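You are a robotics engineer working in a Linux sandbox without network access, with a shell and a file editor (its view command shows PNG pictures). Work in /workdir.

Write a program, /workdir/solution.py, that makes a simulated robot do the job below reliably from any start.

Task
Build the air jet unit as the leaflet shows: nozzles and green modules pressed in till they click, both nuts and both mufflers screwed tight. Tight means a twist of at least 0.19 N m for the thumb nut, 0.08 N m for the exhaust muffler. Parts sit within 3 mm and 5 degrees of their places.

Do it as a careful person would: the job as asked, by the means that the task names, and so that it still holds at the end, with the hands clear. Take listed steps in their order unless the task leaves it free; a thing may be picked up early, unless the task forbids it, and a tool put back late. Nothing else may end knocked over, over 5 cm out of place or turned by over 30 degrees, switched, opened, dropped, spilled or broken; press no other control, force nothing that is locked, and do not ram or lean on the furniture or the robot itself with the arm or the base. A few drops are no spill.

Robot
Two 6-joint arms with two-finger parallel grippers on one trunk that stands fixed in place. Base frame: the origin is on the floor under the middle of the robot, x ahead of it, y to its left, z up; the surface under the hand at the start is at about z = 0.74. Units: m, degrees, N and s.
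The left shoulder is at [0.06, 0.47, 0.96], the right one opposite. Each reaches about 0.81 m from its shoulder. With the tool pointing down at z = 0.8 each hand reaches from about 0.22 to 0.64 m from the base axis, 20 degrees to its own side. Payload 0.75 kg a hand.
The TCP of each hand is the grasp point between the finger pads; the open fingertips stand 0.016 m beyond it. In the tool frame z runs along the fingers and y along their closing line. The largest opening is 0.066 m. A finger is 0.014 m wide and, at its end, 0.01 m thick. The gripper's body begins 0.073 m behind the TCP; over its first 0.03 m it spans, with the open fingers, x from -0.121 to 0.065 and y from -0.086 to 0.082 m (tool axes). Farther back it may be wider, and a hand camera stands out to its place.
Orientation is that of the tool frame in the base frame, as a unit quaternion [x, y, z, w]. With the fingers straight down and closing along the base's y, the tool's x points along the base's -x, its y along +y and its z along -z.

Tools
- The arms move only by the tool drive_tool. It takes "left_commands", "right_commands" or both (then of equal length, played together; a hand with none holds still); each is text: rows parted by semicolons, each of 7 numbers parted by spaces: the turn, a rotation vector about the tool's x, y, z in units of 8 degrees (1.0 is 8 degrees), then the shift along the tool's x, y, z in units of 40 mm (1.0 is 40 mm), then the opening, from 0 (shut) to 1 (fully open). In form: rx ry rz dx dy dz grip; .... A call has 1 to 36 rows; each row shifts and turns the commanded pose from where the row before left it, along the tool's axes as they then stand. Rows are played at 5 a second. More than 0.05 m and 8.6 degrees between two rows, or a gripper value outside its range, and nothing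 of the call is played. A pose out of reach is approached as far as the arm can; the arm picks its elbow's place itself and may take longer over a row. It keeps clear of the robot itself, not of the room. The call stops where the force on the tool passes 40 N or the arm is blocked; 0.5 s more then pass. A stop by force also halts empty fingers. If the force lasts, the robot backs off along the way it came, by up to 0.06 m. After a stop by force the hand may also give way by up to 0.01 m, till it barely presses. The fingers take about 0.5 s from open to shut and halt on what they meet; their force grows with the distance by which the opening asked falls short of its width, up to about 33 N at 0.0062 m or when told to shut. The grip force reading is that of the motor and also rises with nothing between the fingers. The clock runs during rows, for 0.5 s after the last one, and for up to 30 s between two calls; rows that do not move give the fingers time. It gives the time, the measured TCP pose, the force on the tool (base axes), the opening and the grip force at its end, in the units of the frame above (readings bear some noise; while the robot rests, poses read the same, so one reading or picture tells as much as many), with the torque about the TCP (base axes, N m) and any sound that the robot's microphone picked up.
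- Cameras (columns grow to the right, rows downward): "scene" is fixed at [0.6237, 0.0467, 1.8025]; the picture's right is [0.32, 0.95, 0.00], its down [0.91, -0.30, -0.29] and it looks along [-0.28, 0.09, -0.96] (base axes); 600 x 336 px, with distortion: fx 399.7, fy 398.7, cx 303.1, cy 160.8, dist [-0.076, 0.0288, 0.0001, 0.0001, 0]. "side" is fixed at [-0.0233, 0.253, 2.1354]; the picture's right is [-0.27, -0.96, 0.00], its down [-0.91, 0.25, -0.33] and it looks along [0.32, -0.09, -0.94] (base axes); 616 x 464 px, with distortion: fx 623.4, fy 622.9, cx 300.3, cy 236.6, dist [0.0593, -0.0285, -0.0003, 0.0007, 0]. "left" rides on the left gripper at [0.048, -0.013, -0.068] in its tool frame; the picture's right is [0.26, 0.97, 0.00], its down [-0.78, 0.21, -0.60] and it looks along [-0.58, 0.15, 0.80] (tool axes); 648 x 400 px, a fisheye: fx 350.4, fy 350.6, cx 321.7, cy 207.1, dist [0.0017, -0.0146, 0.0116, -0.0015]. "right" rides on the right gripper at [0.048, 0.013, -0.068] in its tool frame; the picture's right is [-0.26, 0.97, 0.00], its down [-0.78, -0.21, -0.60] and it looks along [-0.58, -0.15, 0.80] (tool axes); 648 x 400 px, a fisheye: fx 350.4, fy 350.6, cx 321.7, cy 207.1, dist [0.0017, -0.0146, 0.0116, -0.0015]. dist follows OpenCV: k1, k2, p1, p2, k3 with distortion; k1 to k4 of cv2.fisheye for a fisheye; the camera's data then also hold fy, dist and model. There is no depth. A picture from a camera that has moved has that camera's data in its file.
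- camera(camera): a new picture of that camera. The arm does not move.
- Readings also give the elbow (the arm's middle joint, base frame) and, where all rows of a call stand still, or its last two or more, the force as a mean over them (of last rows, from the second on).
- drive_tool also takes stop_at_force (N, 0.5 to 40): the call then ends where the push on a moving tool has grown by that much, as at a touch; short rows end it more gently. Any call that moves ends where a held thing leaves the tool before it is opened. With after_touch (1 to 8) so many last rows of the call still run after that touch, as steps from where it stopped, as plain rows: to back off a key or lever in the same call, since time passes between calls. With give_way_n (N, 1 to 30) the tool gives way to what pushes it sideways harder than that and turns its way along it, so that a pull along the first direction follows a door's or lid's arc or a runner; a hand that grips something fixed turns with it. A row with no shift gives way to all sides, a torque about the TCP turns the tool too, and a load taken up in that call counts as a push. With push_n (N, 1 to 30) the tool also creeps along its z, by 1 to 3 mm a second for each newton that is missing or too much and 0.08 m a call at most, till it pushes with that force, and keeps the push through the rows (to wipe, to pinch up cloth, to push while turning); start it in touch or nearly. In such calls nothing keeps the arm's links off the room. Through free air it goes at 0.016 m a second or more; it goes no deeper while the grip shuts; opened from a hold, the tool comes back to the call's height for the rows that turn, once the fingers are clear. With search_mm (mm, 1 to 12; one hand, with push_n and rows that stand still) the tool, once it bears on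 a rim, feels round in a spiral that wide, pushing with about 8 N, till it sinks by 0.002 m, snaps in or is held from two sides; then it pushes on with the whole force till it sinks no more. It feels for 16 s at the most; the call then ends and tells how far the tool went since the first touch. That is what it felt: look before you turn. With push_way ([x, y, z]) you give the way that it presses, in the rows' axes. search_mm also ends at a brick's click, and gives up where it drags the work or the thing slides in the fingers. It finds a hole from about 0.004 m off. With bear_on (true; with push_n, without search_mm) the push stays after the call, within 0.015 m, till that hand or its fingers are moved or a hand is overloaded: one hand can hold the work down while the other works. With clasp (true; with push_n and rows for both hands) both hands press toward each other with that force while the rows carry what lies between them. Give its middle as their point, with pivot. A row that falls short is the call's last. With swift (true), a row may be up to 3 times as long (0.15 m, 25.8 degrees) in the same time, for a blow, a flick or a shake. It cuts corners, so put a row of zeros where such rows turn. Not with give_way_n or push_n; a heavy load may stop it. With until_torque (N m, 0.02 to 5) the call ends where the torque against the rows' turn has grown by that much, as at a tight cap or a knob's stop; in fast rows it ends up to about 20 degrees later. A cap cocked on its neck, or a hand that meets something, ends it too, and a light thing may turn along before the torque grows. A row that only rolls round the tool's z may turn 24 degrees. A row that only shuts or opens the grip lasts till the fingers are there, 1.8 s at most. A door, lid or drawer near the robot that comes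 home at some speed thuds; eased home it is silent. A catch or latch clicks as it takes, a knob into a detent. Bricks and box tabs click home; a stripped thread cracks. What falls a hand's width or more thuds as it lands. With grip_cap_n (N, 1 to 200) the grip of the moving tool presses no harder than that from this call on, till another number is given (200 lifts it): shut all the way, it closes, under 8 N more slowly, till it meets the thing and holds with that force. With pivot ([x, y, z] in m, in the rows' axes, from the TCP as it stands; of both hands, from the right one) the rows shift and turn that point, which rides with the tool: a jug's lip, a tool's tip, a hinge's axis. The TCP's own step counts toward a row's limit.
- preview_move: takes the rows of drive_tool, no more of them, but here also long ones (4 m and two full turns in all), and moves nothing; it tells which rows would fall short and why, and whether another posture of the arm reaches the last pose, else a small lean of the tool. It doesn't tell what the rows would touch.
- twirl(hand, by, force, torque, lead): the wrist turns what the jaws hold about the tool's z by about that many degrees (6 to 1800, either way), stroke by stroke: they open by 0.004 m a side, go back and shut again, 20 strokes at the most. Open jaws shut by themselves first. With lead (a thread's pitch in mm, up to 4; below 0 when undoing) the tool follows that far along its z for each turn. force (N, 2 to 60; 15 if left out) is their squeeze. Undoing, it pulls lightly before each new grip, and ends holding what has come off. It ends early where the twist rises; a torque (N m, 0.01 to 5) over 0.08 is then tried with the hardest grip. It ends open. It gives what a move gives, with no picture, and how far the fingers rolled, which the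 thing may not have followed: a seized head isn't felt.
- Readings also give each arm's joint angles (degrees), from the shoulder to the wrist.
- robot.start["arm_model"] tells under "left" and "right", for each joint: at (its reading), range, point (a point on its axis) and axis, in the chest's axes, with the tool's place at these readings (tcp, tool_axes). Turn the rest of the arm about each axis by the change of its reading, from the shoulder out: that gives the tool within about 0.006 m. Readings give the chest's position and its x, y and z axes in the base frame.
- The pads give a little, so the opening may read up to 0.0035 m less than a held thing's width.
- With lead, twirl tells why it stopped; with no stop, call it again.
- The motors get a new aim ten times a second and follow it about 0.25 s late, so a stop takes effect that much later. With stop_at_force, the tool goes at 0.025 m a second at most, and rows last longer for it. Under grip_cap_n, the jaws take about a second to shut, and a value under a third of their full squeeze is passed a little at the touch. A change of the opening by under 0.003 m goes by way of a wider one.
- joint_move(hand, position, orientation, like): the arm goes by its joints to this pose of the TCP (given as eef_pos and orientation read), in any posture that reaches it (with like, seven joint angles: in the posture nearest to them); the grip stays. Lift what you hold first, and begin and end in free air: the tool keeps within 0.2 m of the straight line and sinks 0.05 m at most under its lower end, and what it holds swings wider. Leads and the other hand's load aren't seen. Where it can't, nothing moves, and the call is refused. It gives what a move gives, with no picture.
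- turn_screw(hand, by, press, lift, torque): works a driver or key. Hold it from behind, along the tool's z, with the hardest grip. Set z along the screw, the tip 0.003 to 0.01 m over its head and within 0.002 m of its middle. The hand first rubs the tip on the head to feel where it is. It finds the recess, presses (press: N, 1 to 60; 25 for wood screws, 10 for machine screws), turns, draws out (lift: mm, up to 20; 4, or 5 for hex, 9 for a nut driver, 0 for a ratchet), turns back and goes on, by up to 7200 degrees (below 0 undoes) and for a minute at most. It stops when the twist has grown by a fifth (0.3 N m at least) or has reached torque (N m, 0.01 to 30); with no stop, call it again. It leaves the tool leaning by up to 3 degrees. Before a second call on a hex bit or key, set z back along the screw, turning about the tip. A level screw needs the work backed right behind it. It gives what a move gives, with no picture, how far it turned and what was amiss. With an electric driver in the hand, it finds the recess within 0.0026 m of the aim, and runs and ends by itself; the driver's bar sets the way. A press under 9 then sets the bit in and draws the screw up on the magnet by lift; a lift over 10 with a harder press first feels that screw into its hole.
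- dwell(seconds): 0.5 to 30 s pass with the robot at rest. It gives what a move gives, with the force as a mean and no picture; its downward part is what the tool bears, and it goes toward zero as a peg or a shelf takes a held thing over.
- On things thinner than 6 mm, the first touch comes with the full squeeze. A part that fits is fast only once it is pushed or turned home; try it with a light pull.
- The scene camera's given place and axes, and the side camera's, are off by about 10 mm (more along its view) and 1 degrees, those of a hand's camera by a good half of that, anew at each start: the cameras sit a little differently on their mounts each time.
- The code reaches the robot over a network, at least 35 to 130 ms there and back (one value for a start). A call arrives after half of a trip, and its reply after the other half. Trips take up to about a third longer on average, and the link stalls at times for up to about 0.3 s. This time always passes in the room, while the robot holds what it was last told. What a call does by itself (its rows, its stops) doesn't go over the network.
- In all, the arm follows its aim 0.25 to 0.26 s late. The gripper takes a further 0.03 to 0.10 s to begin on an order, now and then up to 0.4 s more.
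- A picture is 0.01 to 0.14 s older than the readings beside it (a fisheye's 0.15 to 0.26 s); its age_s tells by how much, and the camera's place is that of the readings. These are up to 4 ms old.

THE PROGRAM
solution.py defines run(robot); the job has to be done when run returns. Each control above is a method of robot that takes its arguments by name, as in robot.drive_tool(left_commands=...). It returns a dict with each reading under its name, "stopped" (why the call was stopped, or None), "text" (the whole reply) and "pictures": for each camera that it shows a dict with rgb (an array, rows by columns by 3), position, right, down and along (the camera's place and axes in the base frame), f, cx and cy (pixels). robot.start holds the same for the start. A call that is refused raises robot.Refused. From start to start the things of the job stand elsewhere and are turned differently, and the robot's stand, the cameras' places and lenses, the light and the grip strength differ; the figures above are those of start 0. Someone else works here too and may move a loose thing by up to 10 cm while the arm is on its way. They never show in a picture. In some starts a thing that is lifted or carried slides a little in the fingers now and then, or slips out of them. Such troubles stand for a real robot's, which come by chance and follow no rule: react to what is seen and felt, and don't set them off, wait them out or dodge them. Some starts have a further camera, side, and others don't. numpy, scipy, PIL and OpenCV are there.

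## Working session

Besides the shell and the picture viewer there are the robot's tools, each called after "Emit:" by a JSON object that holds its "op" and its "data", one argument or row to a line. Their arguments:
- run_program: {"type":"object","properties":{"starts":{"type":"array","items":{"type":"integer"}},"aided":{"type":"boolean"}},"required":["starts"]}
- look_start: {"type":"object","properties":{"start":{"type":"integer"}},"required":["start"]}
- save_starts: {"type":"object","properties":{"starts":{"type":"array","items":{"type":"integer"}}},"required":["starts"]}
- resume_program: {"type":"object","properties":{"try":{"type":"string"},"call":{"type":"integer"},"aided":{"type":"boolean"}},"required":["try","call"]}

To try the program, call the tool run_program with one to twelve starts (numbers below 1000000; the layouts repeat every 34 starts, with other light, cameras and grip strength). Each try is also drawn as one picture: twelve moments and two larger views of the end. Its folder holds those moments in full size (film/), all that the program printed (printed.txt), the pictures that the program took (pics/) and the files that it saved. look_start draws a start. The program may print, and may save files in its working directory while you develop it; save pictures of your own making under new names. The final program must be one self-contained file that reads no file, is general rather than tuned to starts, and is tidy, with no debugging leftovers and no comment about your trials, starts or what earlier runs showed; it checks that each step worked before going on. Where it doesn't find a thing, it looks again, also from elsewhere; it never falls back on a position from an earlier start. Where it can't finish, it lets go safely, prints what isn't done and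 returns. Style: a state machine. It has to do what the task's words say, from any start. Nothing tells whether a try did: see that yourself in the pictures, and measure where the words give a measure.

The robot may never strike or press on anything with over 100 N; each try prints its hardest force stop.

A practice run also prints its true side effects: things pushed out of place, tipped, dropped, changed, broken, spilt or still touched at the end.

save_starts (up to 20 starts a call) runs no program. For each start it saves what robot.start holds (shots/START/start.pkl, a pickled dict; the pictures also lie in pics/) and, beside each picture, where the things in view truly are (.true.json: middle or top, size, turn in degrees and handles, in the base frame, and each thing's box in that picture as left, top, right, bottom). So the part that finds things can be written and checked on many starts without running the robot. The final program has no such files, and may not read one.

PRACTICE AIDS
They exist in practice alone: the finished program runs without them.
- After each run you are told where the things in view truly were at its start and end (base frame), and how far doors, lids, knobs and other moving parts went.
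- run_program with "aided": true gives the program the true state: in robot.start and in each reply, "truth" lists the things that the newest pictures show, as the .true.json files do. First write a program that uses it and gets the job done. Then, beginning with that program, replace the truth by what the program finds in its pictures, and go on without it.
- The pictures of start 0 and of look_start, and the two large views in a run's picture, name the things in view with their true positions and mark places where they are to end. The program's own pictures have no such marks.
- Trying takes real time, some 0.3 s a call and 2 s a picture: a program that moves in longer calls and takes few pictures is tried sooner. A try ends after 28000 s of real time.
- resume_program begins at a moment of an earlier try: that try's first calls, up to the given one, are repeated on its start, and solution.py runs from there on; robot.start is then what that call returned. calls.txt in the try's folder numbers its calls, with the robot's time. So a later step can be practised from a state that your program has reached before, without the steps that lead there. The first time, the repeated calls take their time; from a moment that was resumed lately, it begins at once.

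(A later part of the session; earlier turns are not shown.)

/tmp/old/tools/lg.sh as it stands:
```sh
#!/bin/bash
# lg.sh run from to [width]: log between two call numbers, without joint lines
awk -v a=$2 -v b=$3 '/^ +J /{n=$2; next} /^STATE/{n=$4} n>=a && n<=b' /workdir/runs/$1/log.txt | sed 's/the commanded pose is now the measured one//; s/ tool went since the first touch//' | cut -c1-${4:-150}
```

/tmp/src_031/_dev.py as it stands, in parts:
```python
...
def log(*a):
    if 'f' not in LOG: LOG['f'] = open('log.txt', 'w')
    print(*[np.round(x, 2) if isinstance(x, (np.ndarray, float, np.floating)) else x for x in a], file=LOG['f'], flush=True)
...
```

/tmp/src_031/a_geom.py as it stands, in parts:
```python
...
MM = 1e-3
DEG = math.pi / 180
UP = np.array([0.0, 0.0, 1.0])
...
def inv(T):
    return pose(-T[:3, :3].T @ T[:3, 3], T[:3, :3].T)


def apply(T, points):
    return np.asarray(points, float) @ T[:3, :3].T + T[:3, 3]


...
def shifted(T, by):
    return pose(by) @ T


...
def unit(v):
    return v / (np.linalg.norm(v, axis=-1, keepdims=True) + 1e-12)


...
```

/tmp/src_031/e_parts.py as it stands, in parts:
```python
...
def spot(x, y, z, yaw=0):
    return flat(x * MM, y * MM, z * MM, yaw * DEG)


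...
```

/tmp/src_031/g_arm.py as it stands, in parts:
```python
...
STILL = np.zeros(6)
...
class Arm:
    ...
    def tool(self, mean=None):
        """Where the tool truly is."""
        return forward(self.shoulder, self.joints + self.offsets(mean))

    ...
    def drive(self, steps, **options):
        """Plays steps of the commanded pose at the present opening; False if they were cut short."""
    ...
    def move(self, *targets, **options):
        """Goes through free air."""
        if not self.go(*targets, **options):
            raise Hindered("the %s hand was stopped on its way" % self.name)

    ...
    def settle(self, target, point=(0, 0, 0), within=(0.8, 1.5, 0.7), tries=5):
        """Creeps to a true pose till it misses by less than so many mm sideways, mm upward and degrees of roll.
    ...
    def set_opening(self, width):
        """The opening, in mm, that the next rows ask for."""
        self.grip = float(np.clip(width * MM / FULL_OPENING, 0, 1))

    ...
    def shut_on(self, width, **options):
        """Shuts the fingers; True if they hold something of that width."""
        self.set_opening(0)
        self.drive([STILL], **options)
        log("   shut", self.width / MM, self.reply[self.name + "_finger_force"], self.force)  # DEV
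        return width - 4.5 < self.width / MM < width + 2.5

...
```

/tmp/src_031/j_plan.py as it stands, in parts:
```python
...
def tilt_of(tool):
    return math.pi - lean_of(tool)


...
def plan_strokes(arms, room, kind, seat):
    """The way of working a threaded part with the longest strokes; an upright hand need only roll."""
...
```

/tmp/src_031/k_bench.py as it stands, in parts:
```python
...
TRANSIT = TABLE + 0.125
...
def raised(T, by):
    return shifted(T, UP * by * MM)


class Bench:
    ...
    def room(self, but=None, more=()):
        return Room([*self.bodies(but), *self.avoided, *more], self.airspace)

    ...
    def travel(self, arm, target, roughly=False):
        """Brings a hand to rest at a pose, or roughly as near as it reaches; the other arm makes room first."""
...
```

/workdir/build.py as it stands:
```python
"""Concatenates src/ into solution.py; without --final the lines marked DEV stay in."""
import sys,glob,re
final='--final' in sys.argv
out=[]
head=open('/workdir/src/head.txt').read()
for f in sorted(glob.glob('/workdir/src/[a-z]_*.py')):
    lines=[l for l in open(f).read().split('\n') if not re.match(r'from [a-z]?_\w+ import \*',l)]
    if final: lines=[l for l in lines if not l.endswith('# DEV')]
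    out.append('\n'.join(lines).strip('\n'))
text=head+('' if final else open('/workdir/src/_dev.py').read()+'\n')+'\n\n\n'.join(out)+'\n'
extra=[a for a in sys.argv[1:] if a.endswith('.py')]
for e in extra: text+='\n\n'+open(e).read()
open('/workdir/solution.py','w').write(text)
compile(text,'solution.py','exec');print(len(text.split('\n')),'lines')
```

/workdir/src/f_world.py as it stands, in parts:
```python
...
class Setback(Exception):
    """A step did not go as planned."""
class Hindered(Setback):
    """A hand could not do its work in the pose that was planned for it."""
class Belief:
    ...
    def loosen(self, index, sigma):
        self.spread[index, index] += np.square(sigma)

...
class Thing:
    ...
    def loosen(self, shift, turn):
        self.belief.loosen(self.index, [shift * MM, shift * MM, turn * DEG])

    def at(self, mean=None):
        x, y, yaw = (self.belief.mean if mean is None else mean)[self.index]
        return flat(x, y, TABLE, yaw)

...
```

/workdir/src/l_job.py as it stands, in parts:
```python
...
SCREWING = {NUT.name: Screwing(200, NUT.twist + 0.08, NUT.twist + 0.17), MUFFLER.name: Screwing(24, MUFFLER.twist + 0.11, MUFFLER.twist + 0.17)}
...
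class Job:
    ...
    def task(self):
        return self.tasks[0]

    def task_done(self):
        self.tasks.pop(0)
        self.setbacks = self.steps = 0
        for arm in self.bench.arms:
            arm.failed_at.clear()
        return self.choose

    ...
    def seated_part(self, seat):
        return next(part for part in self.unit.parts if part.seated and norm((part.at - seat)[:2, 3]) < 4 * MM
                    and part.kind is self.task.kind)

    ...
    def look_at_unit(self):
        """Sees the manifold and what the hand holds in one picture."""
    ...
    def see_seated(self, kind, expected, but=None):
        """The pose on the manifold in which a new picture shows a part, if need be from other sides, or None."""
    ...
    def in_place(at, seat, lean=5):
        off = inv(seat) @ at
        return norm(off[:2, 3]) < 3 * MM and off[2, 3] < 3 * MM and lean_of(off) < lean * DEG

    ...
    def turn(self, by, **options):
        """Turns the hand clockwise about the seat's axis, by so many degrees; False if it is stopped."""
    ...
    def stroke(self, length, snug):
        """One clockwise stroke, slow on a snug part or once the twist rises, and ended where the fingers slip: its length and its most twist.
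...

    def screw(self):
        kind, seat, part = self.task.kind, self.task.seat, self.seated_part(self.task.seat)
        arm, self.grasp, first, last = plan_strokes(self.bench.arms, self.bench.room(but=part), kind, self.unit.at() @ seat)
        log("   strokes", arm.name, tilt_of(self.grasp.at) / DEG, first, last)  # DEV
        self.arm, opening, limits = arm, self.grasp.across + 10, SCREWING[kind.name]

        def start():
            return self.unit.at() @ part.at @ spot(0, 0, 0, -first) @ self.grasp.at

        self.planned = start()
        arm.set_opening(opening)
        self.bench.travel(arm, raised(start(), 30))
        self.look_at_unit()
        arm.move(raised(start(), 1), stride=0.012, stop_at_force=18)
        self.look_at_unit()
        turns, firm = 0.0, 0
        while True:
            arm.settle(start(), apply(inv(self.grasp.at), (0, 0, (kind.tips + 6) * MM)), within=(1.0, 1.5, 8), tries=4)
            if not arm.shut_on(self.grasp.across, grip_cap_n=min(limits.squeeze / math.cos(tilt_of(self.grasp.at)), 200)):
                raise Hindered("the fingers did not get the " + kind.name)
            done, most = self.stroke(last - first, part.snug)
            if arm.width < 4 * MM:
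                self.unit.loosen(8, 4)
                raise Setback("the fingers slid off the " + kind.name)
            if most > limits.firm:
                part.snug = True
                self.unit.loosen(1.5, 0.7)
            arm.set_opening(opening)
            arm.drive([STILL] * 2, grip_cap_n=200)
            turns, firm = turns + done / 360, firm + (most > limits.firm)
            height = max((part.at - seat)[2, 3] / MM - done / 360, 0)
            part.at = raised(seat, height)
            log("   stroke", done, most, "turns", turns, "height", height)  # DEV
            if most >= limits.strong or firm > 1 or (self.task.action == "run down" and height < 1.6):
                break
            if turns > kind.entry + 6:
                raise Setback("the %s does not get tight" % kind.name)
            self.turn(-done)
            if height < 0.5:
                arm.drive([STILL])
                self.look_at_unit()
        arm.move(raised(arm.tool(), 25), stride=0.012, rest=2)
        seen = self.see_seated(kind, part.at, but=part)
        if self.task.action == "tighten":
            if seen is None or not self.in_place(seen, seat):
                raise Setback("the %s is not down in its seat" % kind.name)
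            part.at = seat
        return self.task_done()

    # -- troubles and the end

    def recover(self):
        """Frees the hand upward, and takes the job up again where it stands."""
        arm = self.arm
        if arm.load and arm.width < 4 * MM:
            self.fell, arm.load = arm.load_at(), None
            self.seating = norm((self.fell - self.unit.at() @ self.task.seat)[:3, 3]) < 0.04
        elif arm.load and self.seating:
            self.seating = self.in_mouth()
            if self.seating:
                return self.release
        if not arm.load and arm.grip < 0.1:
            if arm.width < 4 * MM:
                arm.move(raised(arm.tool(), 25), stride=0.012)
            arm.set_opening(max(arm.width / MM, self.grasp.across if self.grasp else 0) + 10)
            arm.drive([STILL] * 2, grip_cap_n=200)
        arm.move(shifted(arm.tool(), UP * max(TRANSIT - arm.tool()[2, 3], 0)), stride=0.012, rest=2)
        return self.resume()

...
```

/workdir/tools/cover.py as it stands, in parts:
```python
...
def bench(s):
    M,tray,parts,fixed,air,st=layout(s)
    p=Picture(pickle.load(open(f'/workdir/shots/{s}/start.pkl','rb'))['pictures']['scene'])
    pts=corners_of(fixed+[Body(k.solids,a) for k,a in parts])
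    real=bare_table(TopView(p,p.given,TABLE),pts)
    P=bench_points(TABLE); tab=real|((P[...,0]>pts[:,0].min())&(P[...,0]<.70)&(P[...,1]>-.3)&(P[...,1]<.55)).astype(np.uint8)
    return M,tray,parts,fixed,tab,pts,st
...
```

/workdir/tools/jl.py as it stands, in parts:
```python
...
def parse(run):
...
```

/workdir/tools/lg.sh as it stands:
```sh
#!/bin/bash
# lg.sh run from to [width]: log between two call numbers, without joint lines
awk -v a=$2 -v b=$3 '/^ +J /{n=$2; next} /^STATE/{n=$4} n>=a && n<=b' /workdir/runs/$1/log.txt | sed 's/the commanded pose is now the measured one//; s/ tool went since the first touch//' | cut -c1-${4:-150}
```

```bash
cd /workdir; for r in 025_start83 025_start86 025_start97 026_start113; do echo == $r; awk '/^STATE/{s=$2} s=="screw"' runs/$r/log.txt | grep -v "   pic " | grep -m1 -B9 -A22 "left the tool" | sed -E 's/^ +J ([0-9]+) . [0-9]+ .*\] ([0-9.]+)$/      J \1 w \2/' | awk '/ J /{w=$NF;next}{print $0, " | w", w}' | cut -c1-130; done
```

```text
== 025_start83
     turn 4 66 True twist 0.13 [ 6.2 -5.9 -1.4]  | w 24.1
     turn 4 70 True twist 0.18 [ 5.1 -6.3 -4.4]  | w 23.9
     turn 4 74 True twist 0.27 [ 4.6 -6.2 -3.4]  | w 23.8
     turn 4 78 True twist 0.05 [ 4.1 -4.3  0.1]  | w 0.0
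   STOP left [ 2.9 -3.7  0.3] stopped in row 1 (left hand): the held thing left the tool; the commanded pose is now the measured o
     turn 4 79 False twist 0.02 [-3.4  3.8 -1.1]  | w 0.0
     turn 4 83 True twist 0.02 [-2.9  1.7 -0.4]  | w 0.0
     turn 4 87 True twist 0.02 [-6.1  5.4  0.8]  | w 0.0
     turn 4 91 True twist 0.07 [-4.8  4.4  0.6]  | w 0.0
     turn 4 95 True twist 0.01 [-6.5  5.5  0.6]  | w 0.0
     turn 4 99 True twist 0.04 [-2.1  0.8  0.6]  | w 0.0
     turn 4 103 True twist 0.04 [-4.4  3.2  0.9]  | w 0.0
     turn 4 107 True twist 0.07 [-6.9  5.7  0.9]  | w 0.0
     turn 4 111 True twist 0.06 [-8.   5.6  0. ]  | w 0.0
     turn 24 135 True twist 0.02 [-7.6  5.7  0.3]  | w 0.0
   stroke 135 0.31 turns 0.38 height 0  | w 36.0
== 025_start86
     turn 4 98 True twist 0.19 [-8.2  6.5  9.9]  | w 14.4
     turn 4 102 True twist 0.15 [-8.1  9.5  7.2]  | w 13.6
     turn 4 106 True twist 0.2 [-8.9  6.6 10.5]  | w 12.7
     turn 4 110 True twist 0.19 [-6.7  6.6 11.7]  | w 11.9
   STOP left [-0.6  1.2 -0.2] stopped in row 1 (left hand): the held thing left the tool; the commanded pose is now the measured o
     turn 4 115.04 False twist -0.03 [-1.3 -0.1  0.5]  | w 0.0
     turn 4 119.04 True twist 0.03 [-1.6  2.1  0. ]  | w 0.0
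     turn 4 123.04 True twist 0.01 [-3.   2.9 -0.1]  | w 0.0
     turn 4 127.04 True twist 0.06 [-2.   2.2  0.4]  | w 0.0
     turn 4 131.04 True twist 0.06 [-0.4  0.5  0.2]  | w 0.0
     turn 4 135.04 True twist 0.04 [-0.5  2.7  0.8]  | w 0.0
     turn 4 139.04 True twist 0.07 [ 0.6 -0.5  2.9]  | w 0.0
     turn 4 143.04 True twist 0.07 [-1.2  1.6  1.9]  | w 0.0
     turn 4 147.04 True twist 0.1 [-1.2  2.4  3. ]  | w 0.0
     turn 182.96 330.0 True twist 0.07 [-3.2  3.7 -0.7]  | w 0.0
   stroke 330.0 0.24 turns 3.66 height 0  | w 27.1
== 025_start97
     turn 4 70 True twist 0.03 [ 0.1 -1.6  0.5]  | w 23.7
     turn 4 74 True twist -0.05 [-1.7  0.8  5.1]  | w 23.2
     turn 4 78 True twist -0.0 [ 0.  -0.4  3. ]  | w 22.7
     turn 4 82 True twist -0.0 [-0.2  0.7  3.2]  | w 21.7
   STOP left [ 2.4 -1.3  3.3] stopped in row 6 (left hand): the held thing left the tool; the commanded pose is now the measured o
     turn 25 94.38 False twist 0.01 [ 4.8 -3.7  2.6]  | w 0.0
     turn 4 98.38 True twist 0.05 [-6.5  4.5  3.2]  | w 0.0
     turn 4 102.38 True twist 0.01 [-5.   3.1  1.3]  | w 0.0
     turn 4 106.38 True twist 0.03 [-4.6  2.7  1.8]  | w 0.0
     turn 4 110.38 True twist -0.01 [-4.5  3.   2.1]  | w 0.0
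     turn 4 114.38 True twist 0.03 [-5.2  4.2  2.2]  | w 0.0
     turn 4 118.38 True twist -0.01 [-5.4  3.7  0.5]  | w 0.0
     turn 4 122.38 True twist 0.0 [-5.3  3.6  1.9]  | w 0.0
     turn 4 126.38 True twist 0.04 [-6.6  3.9  2. ]  | w 0.0
     turn 18.62 145.0 True twist 0.08 [-5.8  3.8  1.3]  | w 0.0
   stroke 145.0 0.31 turns 0.8 height 0  | w 36.3
== 026_start113
     turn 4 42 True twist -0.09 [ 11.1 -10.   -5.2]  | w 15.9
     turn 4 46 True twist -0.01 [ 9.8 -8.4 -4.1]  | w 16.3
     turn 25 71 True twist 0.02 [-8.8  3.8  3.9]  | w 16.0
     turn 25 96 True twist 0.04 [-4.1  1.7  1. ]  | w 15.5
   STOP left [ 7.  -3.   0.7] stopped in row 5 (left hand): the held thing left the tool; the commanded pose is now the measured o
     turn 19 113.37 False twist 0.02 [ 7.7 -3.2  0.5]  | w 0.0
   stroke 113.37 0.16 turns 3.83 height 0  | w 26.8
   STOP left [-2.4  1.9  6.4] stops so far: 1 | stopped in row 20 (left hand): the arm was blocked (hand on something outside); th
   unsettled [ 5.42  9.11 -0.14] [0.39 0.03 0.94]  | w 27.3
   shut 0.0 0.0 [-0.2 -6.1  2.7]  | w 0.0
SETBACK call 1261 screw the fingers did not get the muffler  | w 0.0
STATE screw call 1263 t 2198.9 tighten muffler  | w 0.0
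   strokes left 30.0 340 455  | w 0.0
   obs manifold 0.03 8 [-0.14 -0.14 -0.05] [-0.    0.01  0.  ]  | w 27.4
   obs manifold 0.71 225 [ 13.37 -22.33  -0.8 ] [-0.11  0.14  5.26]  | w 27.4
   STOP left [ 4.9 -5.4  3.5] stops so far: 1 | stopped in row 5 (left hand): the force on the tool changed by as much as was aske
```

```bash
cd /workdir; python3 - <<'EOF'
import re
s=open('src/l_job.py').read()
a=s.index('    def screw(self):'); b=s.index('    # -- troubles and the end')
s=s[:a]+'''    def screw(self):
        """Turns a threaded part down stroke by stroke, till it is tight or, when it is only run down, nearly there."""
        kind, seat, part = self.task.kind, self.task.seat, self.seated_part(self.task.seat)
        arm, self.grasp, first, last = plan_strokes(self.bench.arms, self.bench.room(but=part), kind, self.unit.at() @ seat)
        log("   strokes", arm.name, tilt_of(self.grasp.at) / DEG, first, last)  # DEV
        self.arm, opening, limits = arm, self.grasp.across + 10, SCREWING[kind.name]

        def start():
            return self.unit.at() @ part.at @ spot(0, 0, 0, -first) @ self.grasp.at

        def come_down():
            arm.set_opening(opening)
            self.bench.travel(arm, raised(start(), 30))
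            self.look_at_unit()
            arm.move(raised(start(), 1), stride=0.012, stop_at_force=18)
            self.look_at_unit()

        self.planned = start()
        come_down()
        turns, firm, slips = 0.0, 0, 0
        while True:
            arm.settle(start(), apply(inv(self.grasp.at), (0, 0, (kind.tips + 6) * MM)), within=(1.0, 1.5, 8), tries=4)
            if not arm.shut_on(self.grasp.across, grip_cap_n=min(limits.squeeze / math.cos(tilt_of(self.grasp.at)), 200)):
                raise Hindered("the fingers did not get the " + kind.name)
            done, most = self.stroke(last - first, part.snug)
            slid_off = self.free_fingers(opening)
            turns, firm, slips = turns + done / 360, firm + (most > limits.firm), slips + slid_off
            height = max((part.at - seat)[2, 3] / MM - done / 360, 0)
            part.at, part.snug = raised(seat, height), part.snug or firm > 0
            if slid_off or most > limits.firm:
                self.unit.loosen(*((8, 4) if slid_off else (1.5, 0.7)))
            log("   stroke", done, most, "turns", turns, "height", height, "slid off" * slid_off)  # DEV
            if most >= limits.strong or firm > 1 or (self.task.action == "run down" and height < 1.6):
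                break
            if slips > 2:
                raise Hindered("the fingers keep sliding off the " + kind.name)
            if turns > kind.entry + 6:
                raise Setback("the %s does not get tight" % kind.name)
            if slid_off:
                come_down()
                continue
            self.turn(-done)
            if height < 0.5:
                arm.drive([STILL])
                self.look_at_unit()
        arm.move(raised(arm.tool(), 25), stride=0.012, rest=2)
        seen = self.see_seated(kind, part.at, but=part)
        if self.task.action == "tighten":
            if seen is None or not self.in_place(seen, seat):
                raise Setback("the %s is not down in its seat" % kind.name)
            part.at = seat
        return self.task_done()

    def free_fingers(self, opening):
        """Opens the fingers and lifts their force limit; True if they were empty, when they first rise clear of the work."""
        arm, empty = self.arm, bool(self.arm.width < 4 * MM)
        if empty:
            arm.move(raised(arm.tool(), 25), stride=0.012)
        arm.set_opening(opening)
        arm.drive([STILL] * 2, grip_cap_n=200)
        return empty

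'''+s[b:]
old=s[s.index('            if arm.width < 4 * MM:\n                arm.move(raised(arm.tool(), 25), stride=0.012)\n            arm.set_opening(max('):s.index('        arm.move(shifted(arm.tool(), UP * max(TRANSIT')]
s=s.replace(old,'            self.free_fingers(max(arm.width / MM, self.grasp.across if self.grasp else 0) + 10)\n')
open('src/l_job.py','w').write(s)
EOF
sed -n '/    def recover/,/    def resume/p' src/l_job.py; python3 tools/sheet.py /tmp/s.png 2 1.0 runs/031_start228/o0{56,58}_p.jpg; tools/lg.sh 031_start236 440 520 170 | grep -v "slid$\|   J \|   pic \|   obs " | cut -c1-150 | head -70
```

```text
    def recover(self):
        """Frees the hand upward, and takes the job up again where it stands."""
        arm = self.arm
        if arm.load and arm.width < 4 * MM:
            self.fell, arm.load = arm.load_at(), None
            self.seating = norm((self.fell - self.unit.at() @ self.task.seat)[:3, 3]) < 0.04
        elif arm.load and self.seating:
            self.seating = self.in_mouth()
            if self.seating:
                return self.release
        if not arm.load and arm.grip < 0.1:
            self.free_fingers(max(arm.width / MM, self.grasp.across if self.grasp else 0) + 10)
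        arm.move(shifted(arm.tool(), UP * max(TRANSIT - arm.tool()[2, 3], 0)), stride=0.012, rest=2)
        return self.resume()

    def resume(self):
   load bar 0.99 156 [ 0.01  0.19 -0.53] [-0.29 -0.28 -0.19] 
   aligned [-0.67 -0.51  0.37 -0.36 -0.22 -0.13]
STATE sink_bar call 441 t 823.0 fit bar
   lower 19.63 21.56 [-0.1 -0.3  5.9]
   load bar 0.99 139 [ 0.1   0.18 -0.55] [-0.29 -0.53 -0.21] 
   sunk [-0.67 -0.26 21.4  -0.47  0.08  0.1 ]
   settled 2 [-0.44  0.   -1.07] [0.33 0.28 0.11]
   lower 21.07 21.95 [ 0.5 -0.9  1. ]
   lower 16.57 21.43 [ 0.6 -1.3 10.7]
   load bar 0.99 147 [ 0.07  0.19 -0.52] [-0.3  -0.37 -0.22] 
   sunk [-1.62  0.45 21.46  0.46  0.04 -0.28]
   unsettled [ 0.2  -0.04 -0.4 ] [ 0.47 -0.2   0.24]
   rubbed 21.28 [ 5.7 -3.8 -0.6]
   lower 16.78 21.19 [-0.5 -0.7  9.9]
   load bar 0.98 124 [-0.01  0.19 -0.5 ] [-0.31 -0.36 -0.29] 
   sunk [-2.2   0.59 21.45  0.41  0.    0.22]
   unsettled [-1.93  0.13  1.17] [ 0.48 -0.02  0.  ]
   lower 18.83 21.32 [1.1 0.1 9.6]
   STOP left [-2.1  1.1  4.2] the left: [-0.0011, -0.0003, -0.012] | stopped in row 3 (left hand): it sank and bears again, or is held from two sides;
   pressed 7 9.3
   load bar 1.0 145 [ 0.26  0.29 -0.38] [-0.43  0.54 -0.25] 
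   sunk [ 0.16  0.75  9.15  0.54 -0.23 -0.08]
STATE bed_bar call 471 t 861.8 fit bar
   lower 4.65 9.0 [-0.4  0.4  5.9]
   load bar 0.98 144 [ 0.27  0.29 -0.39] [-0.43  0.51 -0.25] 
   sunk [ 0.2   0.43  9.14  0.55 -0.23 -0.09]
   rubbed 7.34 [-4.1  2.1  0.3]
   lower 2.84 3.38 [ 1.1 -1.5 -0.2]
   lower -1.66 0.7 [ 0.8 -1.   0.3]
   lower -3.16 -0.58 [ 1.4 -0.7  2. ]
   lower -4.66 -0.87 [-0.9  1.1  2.7]
   lower -6.16 -0.97 [-1.1  2.3  7.4]
   load bar 0.98 124 [ 0.15  0.3  -0.23] [-0.61  0.41 -0.13] 
   sunk [ 0.59 -0.42 -1.06  0.84 -0.63 -0.16]
STATE release call 482 t 879.6 fit bar
STATE review call 484 t 883.1 fit bar
   part bar 0.93 175 [ 0.39 -0.8   0.91] [ 1.17 -1.64 -0.22]
   part bar 0.93 171 [ 0.11 -0.87 -2.24] [ 2.81 -0.81 -0.1 ]
   part bar 0.93 215 [ 0.41 -1.45 -7.28] [-1.41 -0.9  -0.11]
   part bar 0.95 216 [ 0.28 -1.17 -2.58] [-0.24  1.17 -0.14]
   part bar 0.34 203 [ 0.43 -1.18 -2.43] [-0.22 -3.08 -0.07]
SETBACK call 485 review the bar is not down in its seat
STATE recover call 485 t 883.1 fit bar
STATE choose call 486 t 885.5 fit bar
   pick 1.91 left tilt 24.0 across 18 [480.77 189.34 807.57]
STATE approach call 486 t 885.5 fit bar
   part bar 0.37 93 [-0.   -0.15  0.01] [-0.02  0.02 -0.03]
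STATE grip call 488 t 892.0 fit bar
   settled 0 [ 0.01 -1.04 -0.9 ] [-0.17  0.11 -0.13]
   shut 16.8 30.7 [-0.7  1.5  2.8]
STATE sink_bar call 490 t 895.5 fit bar
   load bar 0.96 118 [0.92 0.37 1.9 ] [-1.04  0.71  0.63] 
   sunk [-0.31 -0.03 -1.38  2.23 -0.83 -0.36]
STATE bed_bar call 491 t 895.5 fit bar
   load bar 0.94 116 [0.92 0.37 1.91] [-1.05  0.77  0.62] 
   sunk [-0.33  0.01 -1.46  2.23 -0.79 -0.36]
STATE release call 492 t 895.5 fit bar
STATE review call 494 t 899.4 fit bar
   part bar 0.99 126 [-0.03 -0.57 -0.61] [ 0.22 -0.07 -0.01]
STATE choose call 495 t 899.4 fit nut
   pick 3.45 right tilt 36.0 across 26 [619.55 -74.77 762.06]
STATE approach call 495 t 899.4 fit nut
STATE grip call 500 t 912.4 fit nut
   settled 4 [ 0.15 -0.19  0.4 ] [-0.08 -0.13  0.01]
   shut 24.3 30.8 [ 0.4 -0.4 -0.4]
STATE lift call 507 t 920.9 fit nut
   load nut 0.8 64 [-0.14 -0.12 -0.21] [-0.18 -0.47  0.19] 
STATE carry call 509 t 923.0 fit nut
   drop 3.06 [340. 160. 740.] False
STATE set_down call 509 t 923.0 fit nut
```

View /tmp/s.png

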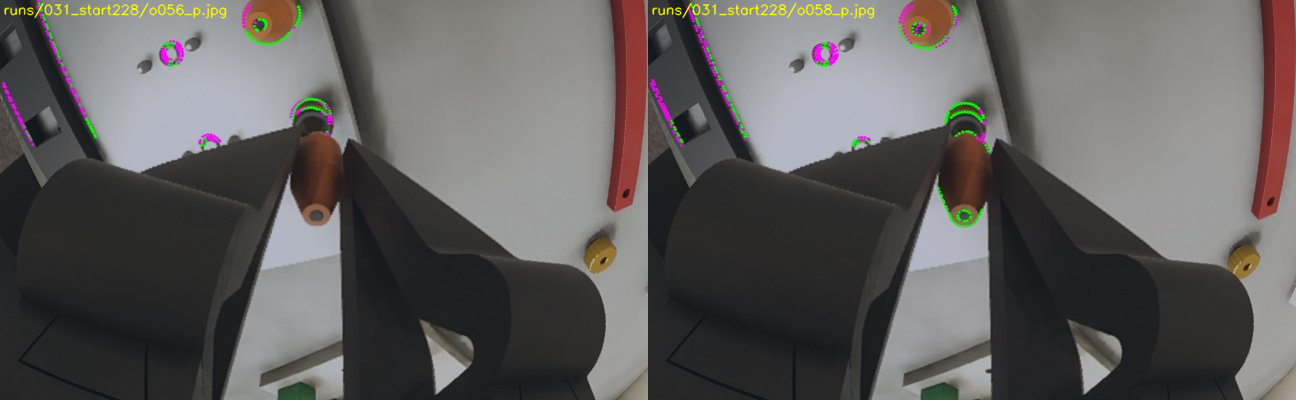

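```bash
cd /workdir; cat runs/02[2569]_*/log.txt runs/03*/log.txt | grep "^SETBACK" | sed -E 's/SETBACK call [0-9]+ //' | sort | uniq -c | sort -rn | head -50; ls -d runs/02[2569]_* runs/03* | wc -l; grep -c "   slid " runs/03*/log.txt | grep -v ":0"; tools/lg.sh 031_start217 845 900 170 | grep -v "slid$\|   J \|   pic \|   obs \|fallen [0-9]" | cut -c1-150 | head -40
```

```text
     17 make_room no hand can take a nut
     16 screw the manifold is not where it was
     14 sink_bar the bar did not go onto its studs
     14 retrieve the nut was not found
     12 make_room no hand can take a bar
     12 approach the left hand was stopped on its way
     11 click the nozzle did not go into its seat
     11 align the manifold is not where it was
     10 set_down something is in the way of the valve
      9 approach the valve is not where it was
      8 calibrate the pictures of the manifold and the tray disagree
      7 lift the nut has left the fingers
      6 make_room no hand can take a muffler
      4 set_down the nut did not stay where it was put
      4 review the manifold is not where it was
      4 retrieve the valve was not found
      4 grip the left hand was stopped on its way
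      4 approach the nut is not where it was
      3 sink the valve did not go into its seat
      3 screw the left hand was stopped on its way
      3 review the bar is not down in its seat
      3 retrieve the nozzle was not found
      3 lift the valve has left the fingers
      3 haul the bar is not where it was
      3 click the module did not go into its seat
      3 approach the module is not where it was
      2 sink the nut did not go into its seat
      2 set_down the nut has left the fingers
      2 screw the fingers did not get the muffler
      2 lift the bar has left the fingers
      2 haul the valve is not where it was
      2 carry there is no place for the valve
      2 approach the nozzle is not where it was
      2 approach the muffler is not where it was
      2 approach the bar is not where it was
      2 align the valve has left the fingers
      1 sink the muffler did not go into its seat
      1 set_down the nozzle did not stay where it was put
      1 set_down the module has left the fingers
      1 screw the nut is not down in its seat
      1 screw the fingers did not get the nut
      1 screw row 1 steps farther than a row can; nothing moved
      1 review the module is not in its seat
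      1 haul the muffler is not where it was
      1 grip the fingers did not get the nut
      1 grip the fingers did not get the nozzle
      1 approach the tray is not where it was
      1 align the nut has left the fingers
72
runs/030_start150/log.txt:4
runs/030_start155/log.txt:1
runs/030_start157/log.txt:1
runs/030_start162/log.txt:1
runs/030_start171/log.txt:1
runs/030_start188/log.txt:2
runs/030_start199/log.txt:2
runs/030_start200/log.txt:1
runs/030_start201/log.txt:1
runs/030_start203/log.txt:2
runs/031_start217/log.txt:2
runs/031_start226/log.txt:1
runs/031_start227/log.txt:1
runs/031_start228/log.txt:1
runs/031_start236/log.txt:1
   settled 1 [ 0.02 -0.82 -0.68] [ 0.02  0.2  -0.28]
   shut 27.0 23.7 [0.2 0.4 4.2]
STATE lift call 848 t 1475.4 fit module
   load module 1.0 79 [-0.01  0.15 -0.46] [-0.21 -0.42 -0.19] 
STATE carry call 850 t 1477.7 fit module
   drop 1.41 [320. -40. 740.] False
STATE set_down call 850 t 1477.7 fit module
   STOP right [ 3.1  4.1 -1.1] stopped in row 10 (right hand): the held thing left the tool; 
SETBACK call 852 set_down the module has left the fingers
STATE recover call 852 t 1486.9 fit module
STATE retrieve call 854 t 1489.6 fit module
found fallen module [ 335.04 -134.58  763.45] 90.0
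STATE choose call 859 t 1497.7 fit module
   pick 3.62 right tilt 90.0 across 28 [ 332.97 -113.03  771.45]
STATE approach call 859 t 1497.7 fit module
   part module 0.93 102 [-0.07 -0.26  0.13] [ 0.25 -0.07 -0.61]
STATE grip call 861 t 1514.4 fit module
   settled 0 [ 0.17 -0.27 -0.97] [-0.1  -0.31 -0.  ]
   shut 26.8 24.0 [1.2 1.3 6.4]
STATE lift call 864 t 1519.7 fit module
   load module 0.85 93 [-1.12 -0.11  0.3 ] [-0.13 -1.24 -0.12] 
STATE carry call 866 t 1521.9 fit module
   drop 3.62 [ 510.99 -124.39  749.55] False
STATE set_down call 866 t 1521.9 fit module
   load module 0.86 94 [-1.23 -0.15  0.37] [-0.05 -1.3  -0.14] 
   settled 0 [ 1.21 -0.67 -1.1 ] [ 0.18  0.01 -0.23]
   lower 0.6 1.49 [-2.5 -3.   1.6]
   lower -3 0.59 [-2.1 -0.7  4. ]
   lower -4.5 0.66 [-6.8 -5.6  8. ]
STATE choose call 876 t 1547.1 fit module
   pick 2.59 right tilt 50.0 across 28 [ 526.26 -145.86  758.06]
STATE approach call 876 t 1547.1 fit module
STATE grip call 879 t 1560.5 fit module
   settled 1 [-0.79  0.76  0.17] [-0.08  0.15  0.07]
   shut 27.1 23.8 [ 7.5  3.1 -0.4]
STATE lift call 882 t 1564.9 fit module
   load module 0.94 60 [ 1.05 -0.08 -0.65] [ 0.2  -0.38 -0.05] 
STATE carry call 884 t 1567.1 fit module
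   drop 2.13 [460.  80. 740.] False
STATE set_down call 884 t 1567.1 fit module
```

```bash
cd /workdir && python3 build.py && python3 -c "import ast;ast.parse(open('solution.py').read());print('ok')" && wc -l src/* solution.py && diff -r /tmp/src_031 src
```

```text
2477 lines
ok
      0 src/__pycache__
     40 src/_dev.py
    159 src/a_geom.py
    228 src/b_vision.py
     75 src/c_kin.py
     56 src/d_hand.py
     56 src/e_parts.py
     88 src/f_world.py
    198 src/g_arm.py
     87 src/h_sight.py
      5 src/head.txt
    136 src/i_find.py
     96 src/i_lost.py
    301 src/j_plan.py
    290 src/k_bench.py
    673 src/l_job.py
   2476 solution.py
   4964 totalwc: src/__pycache__: Is a directory
```

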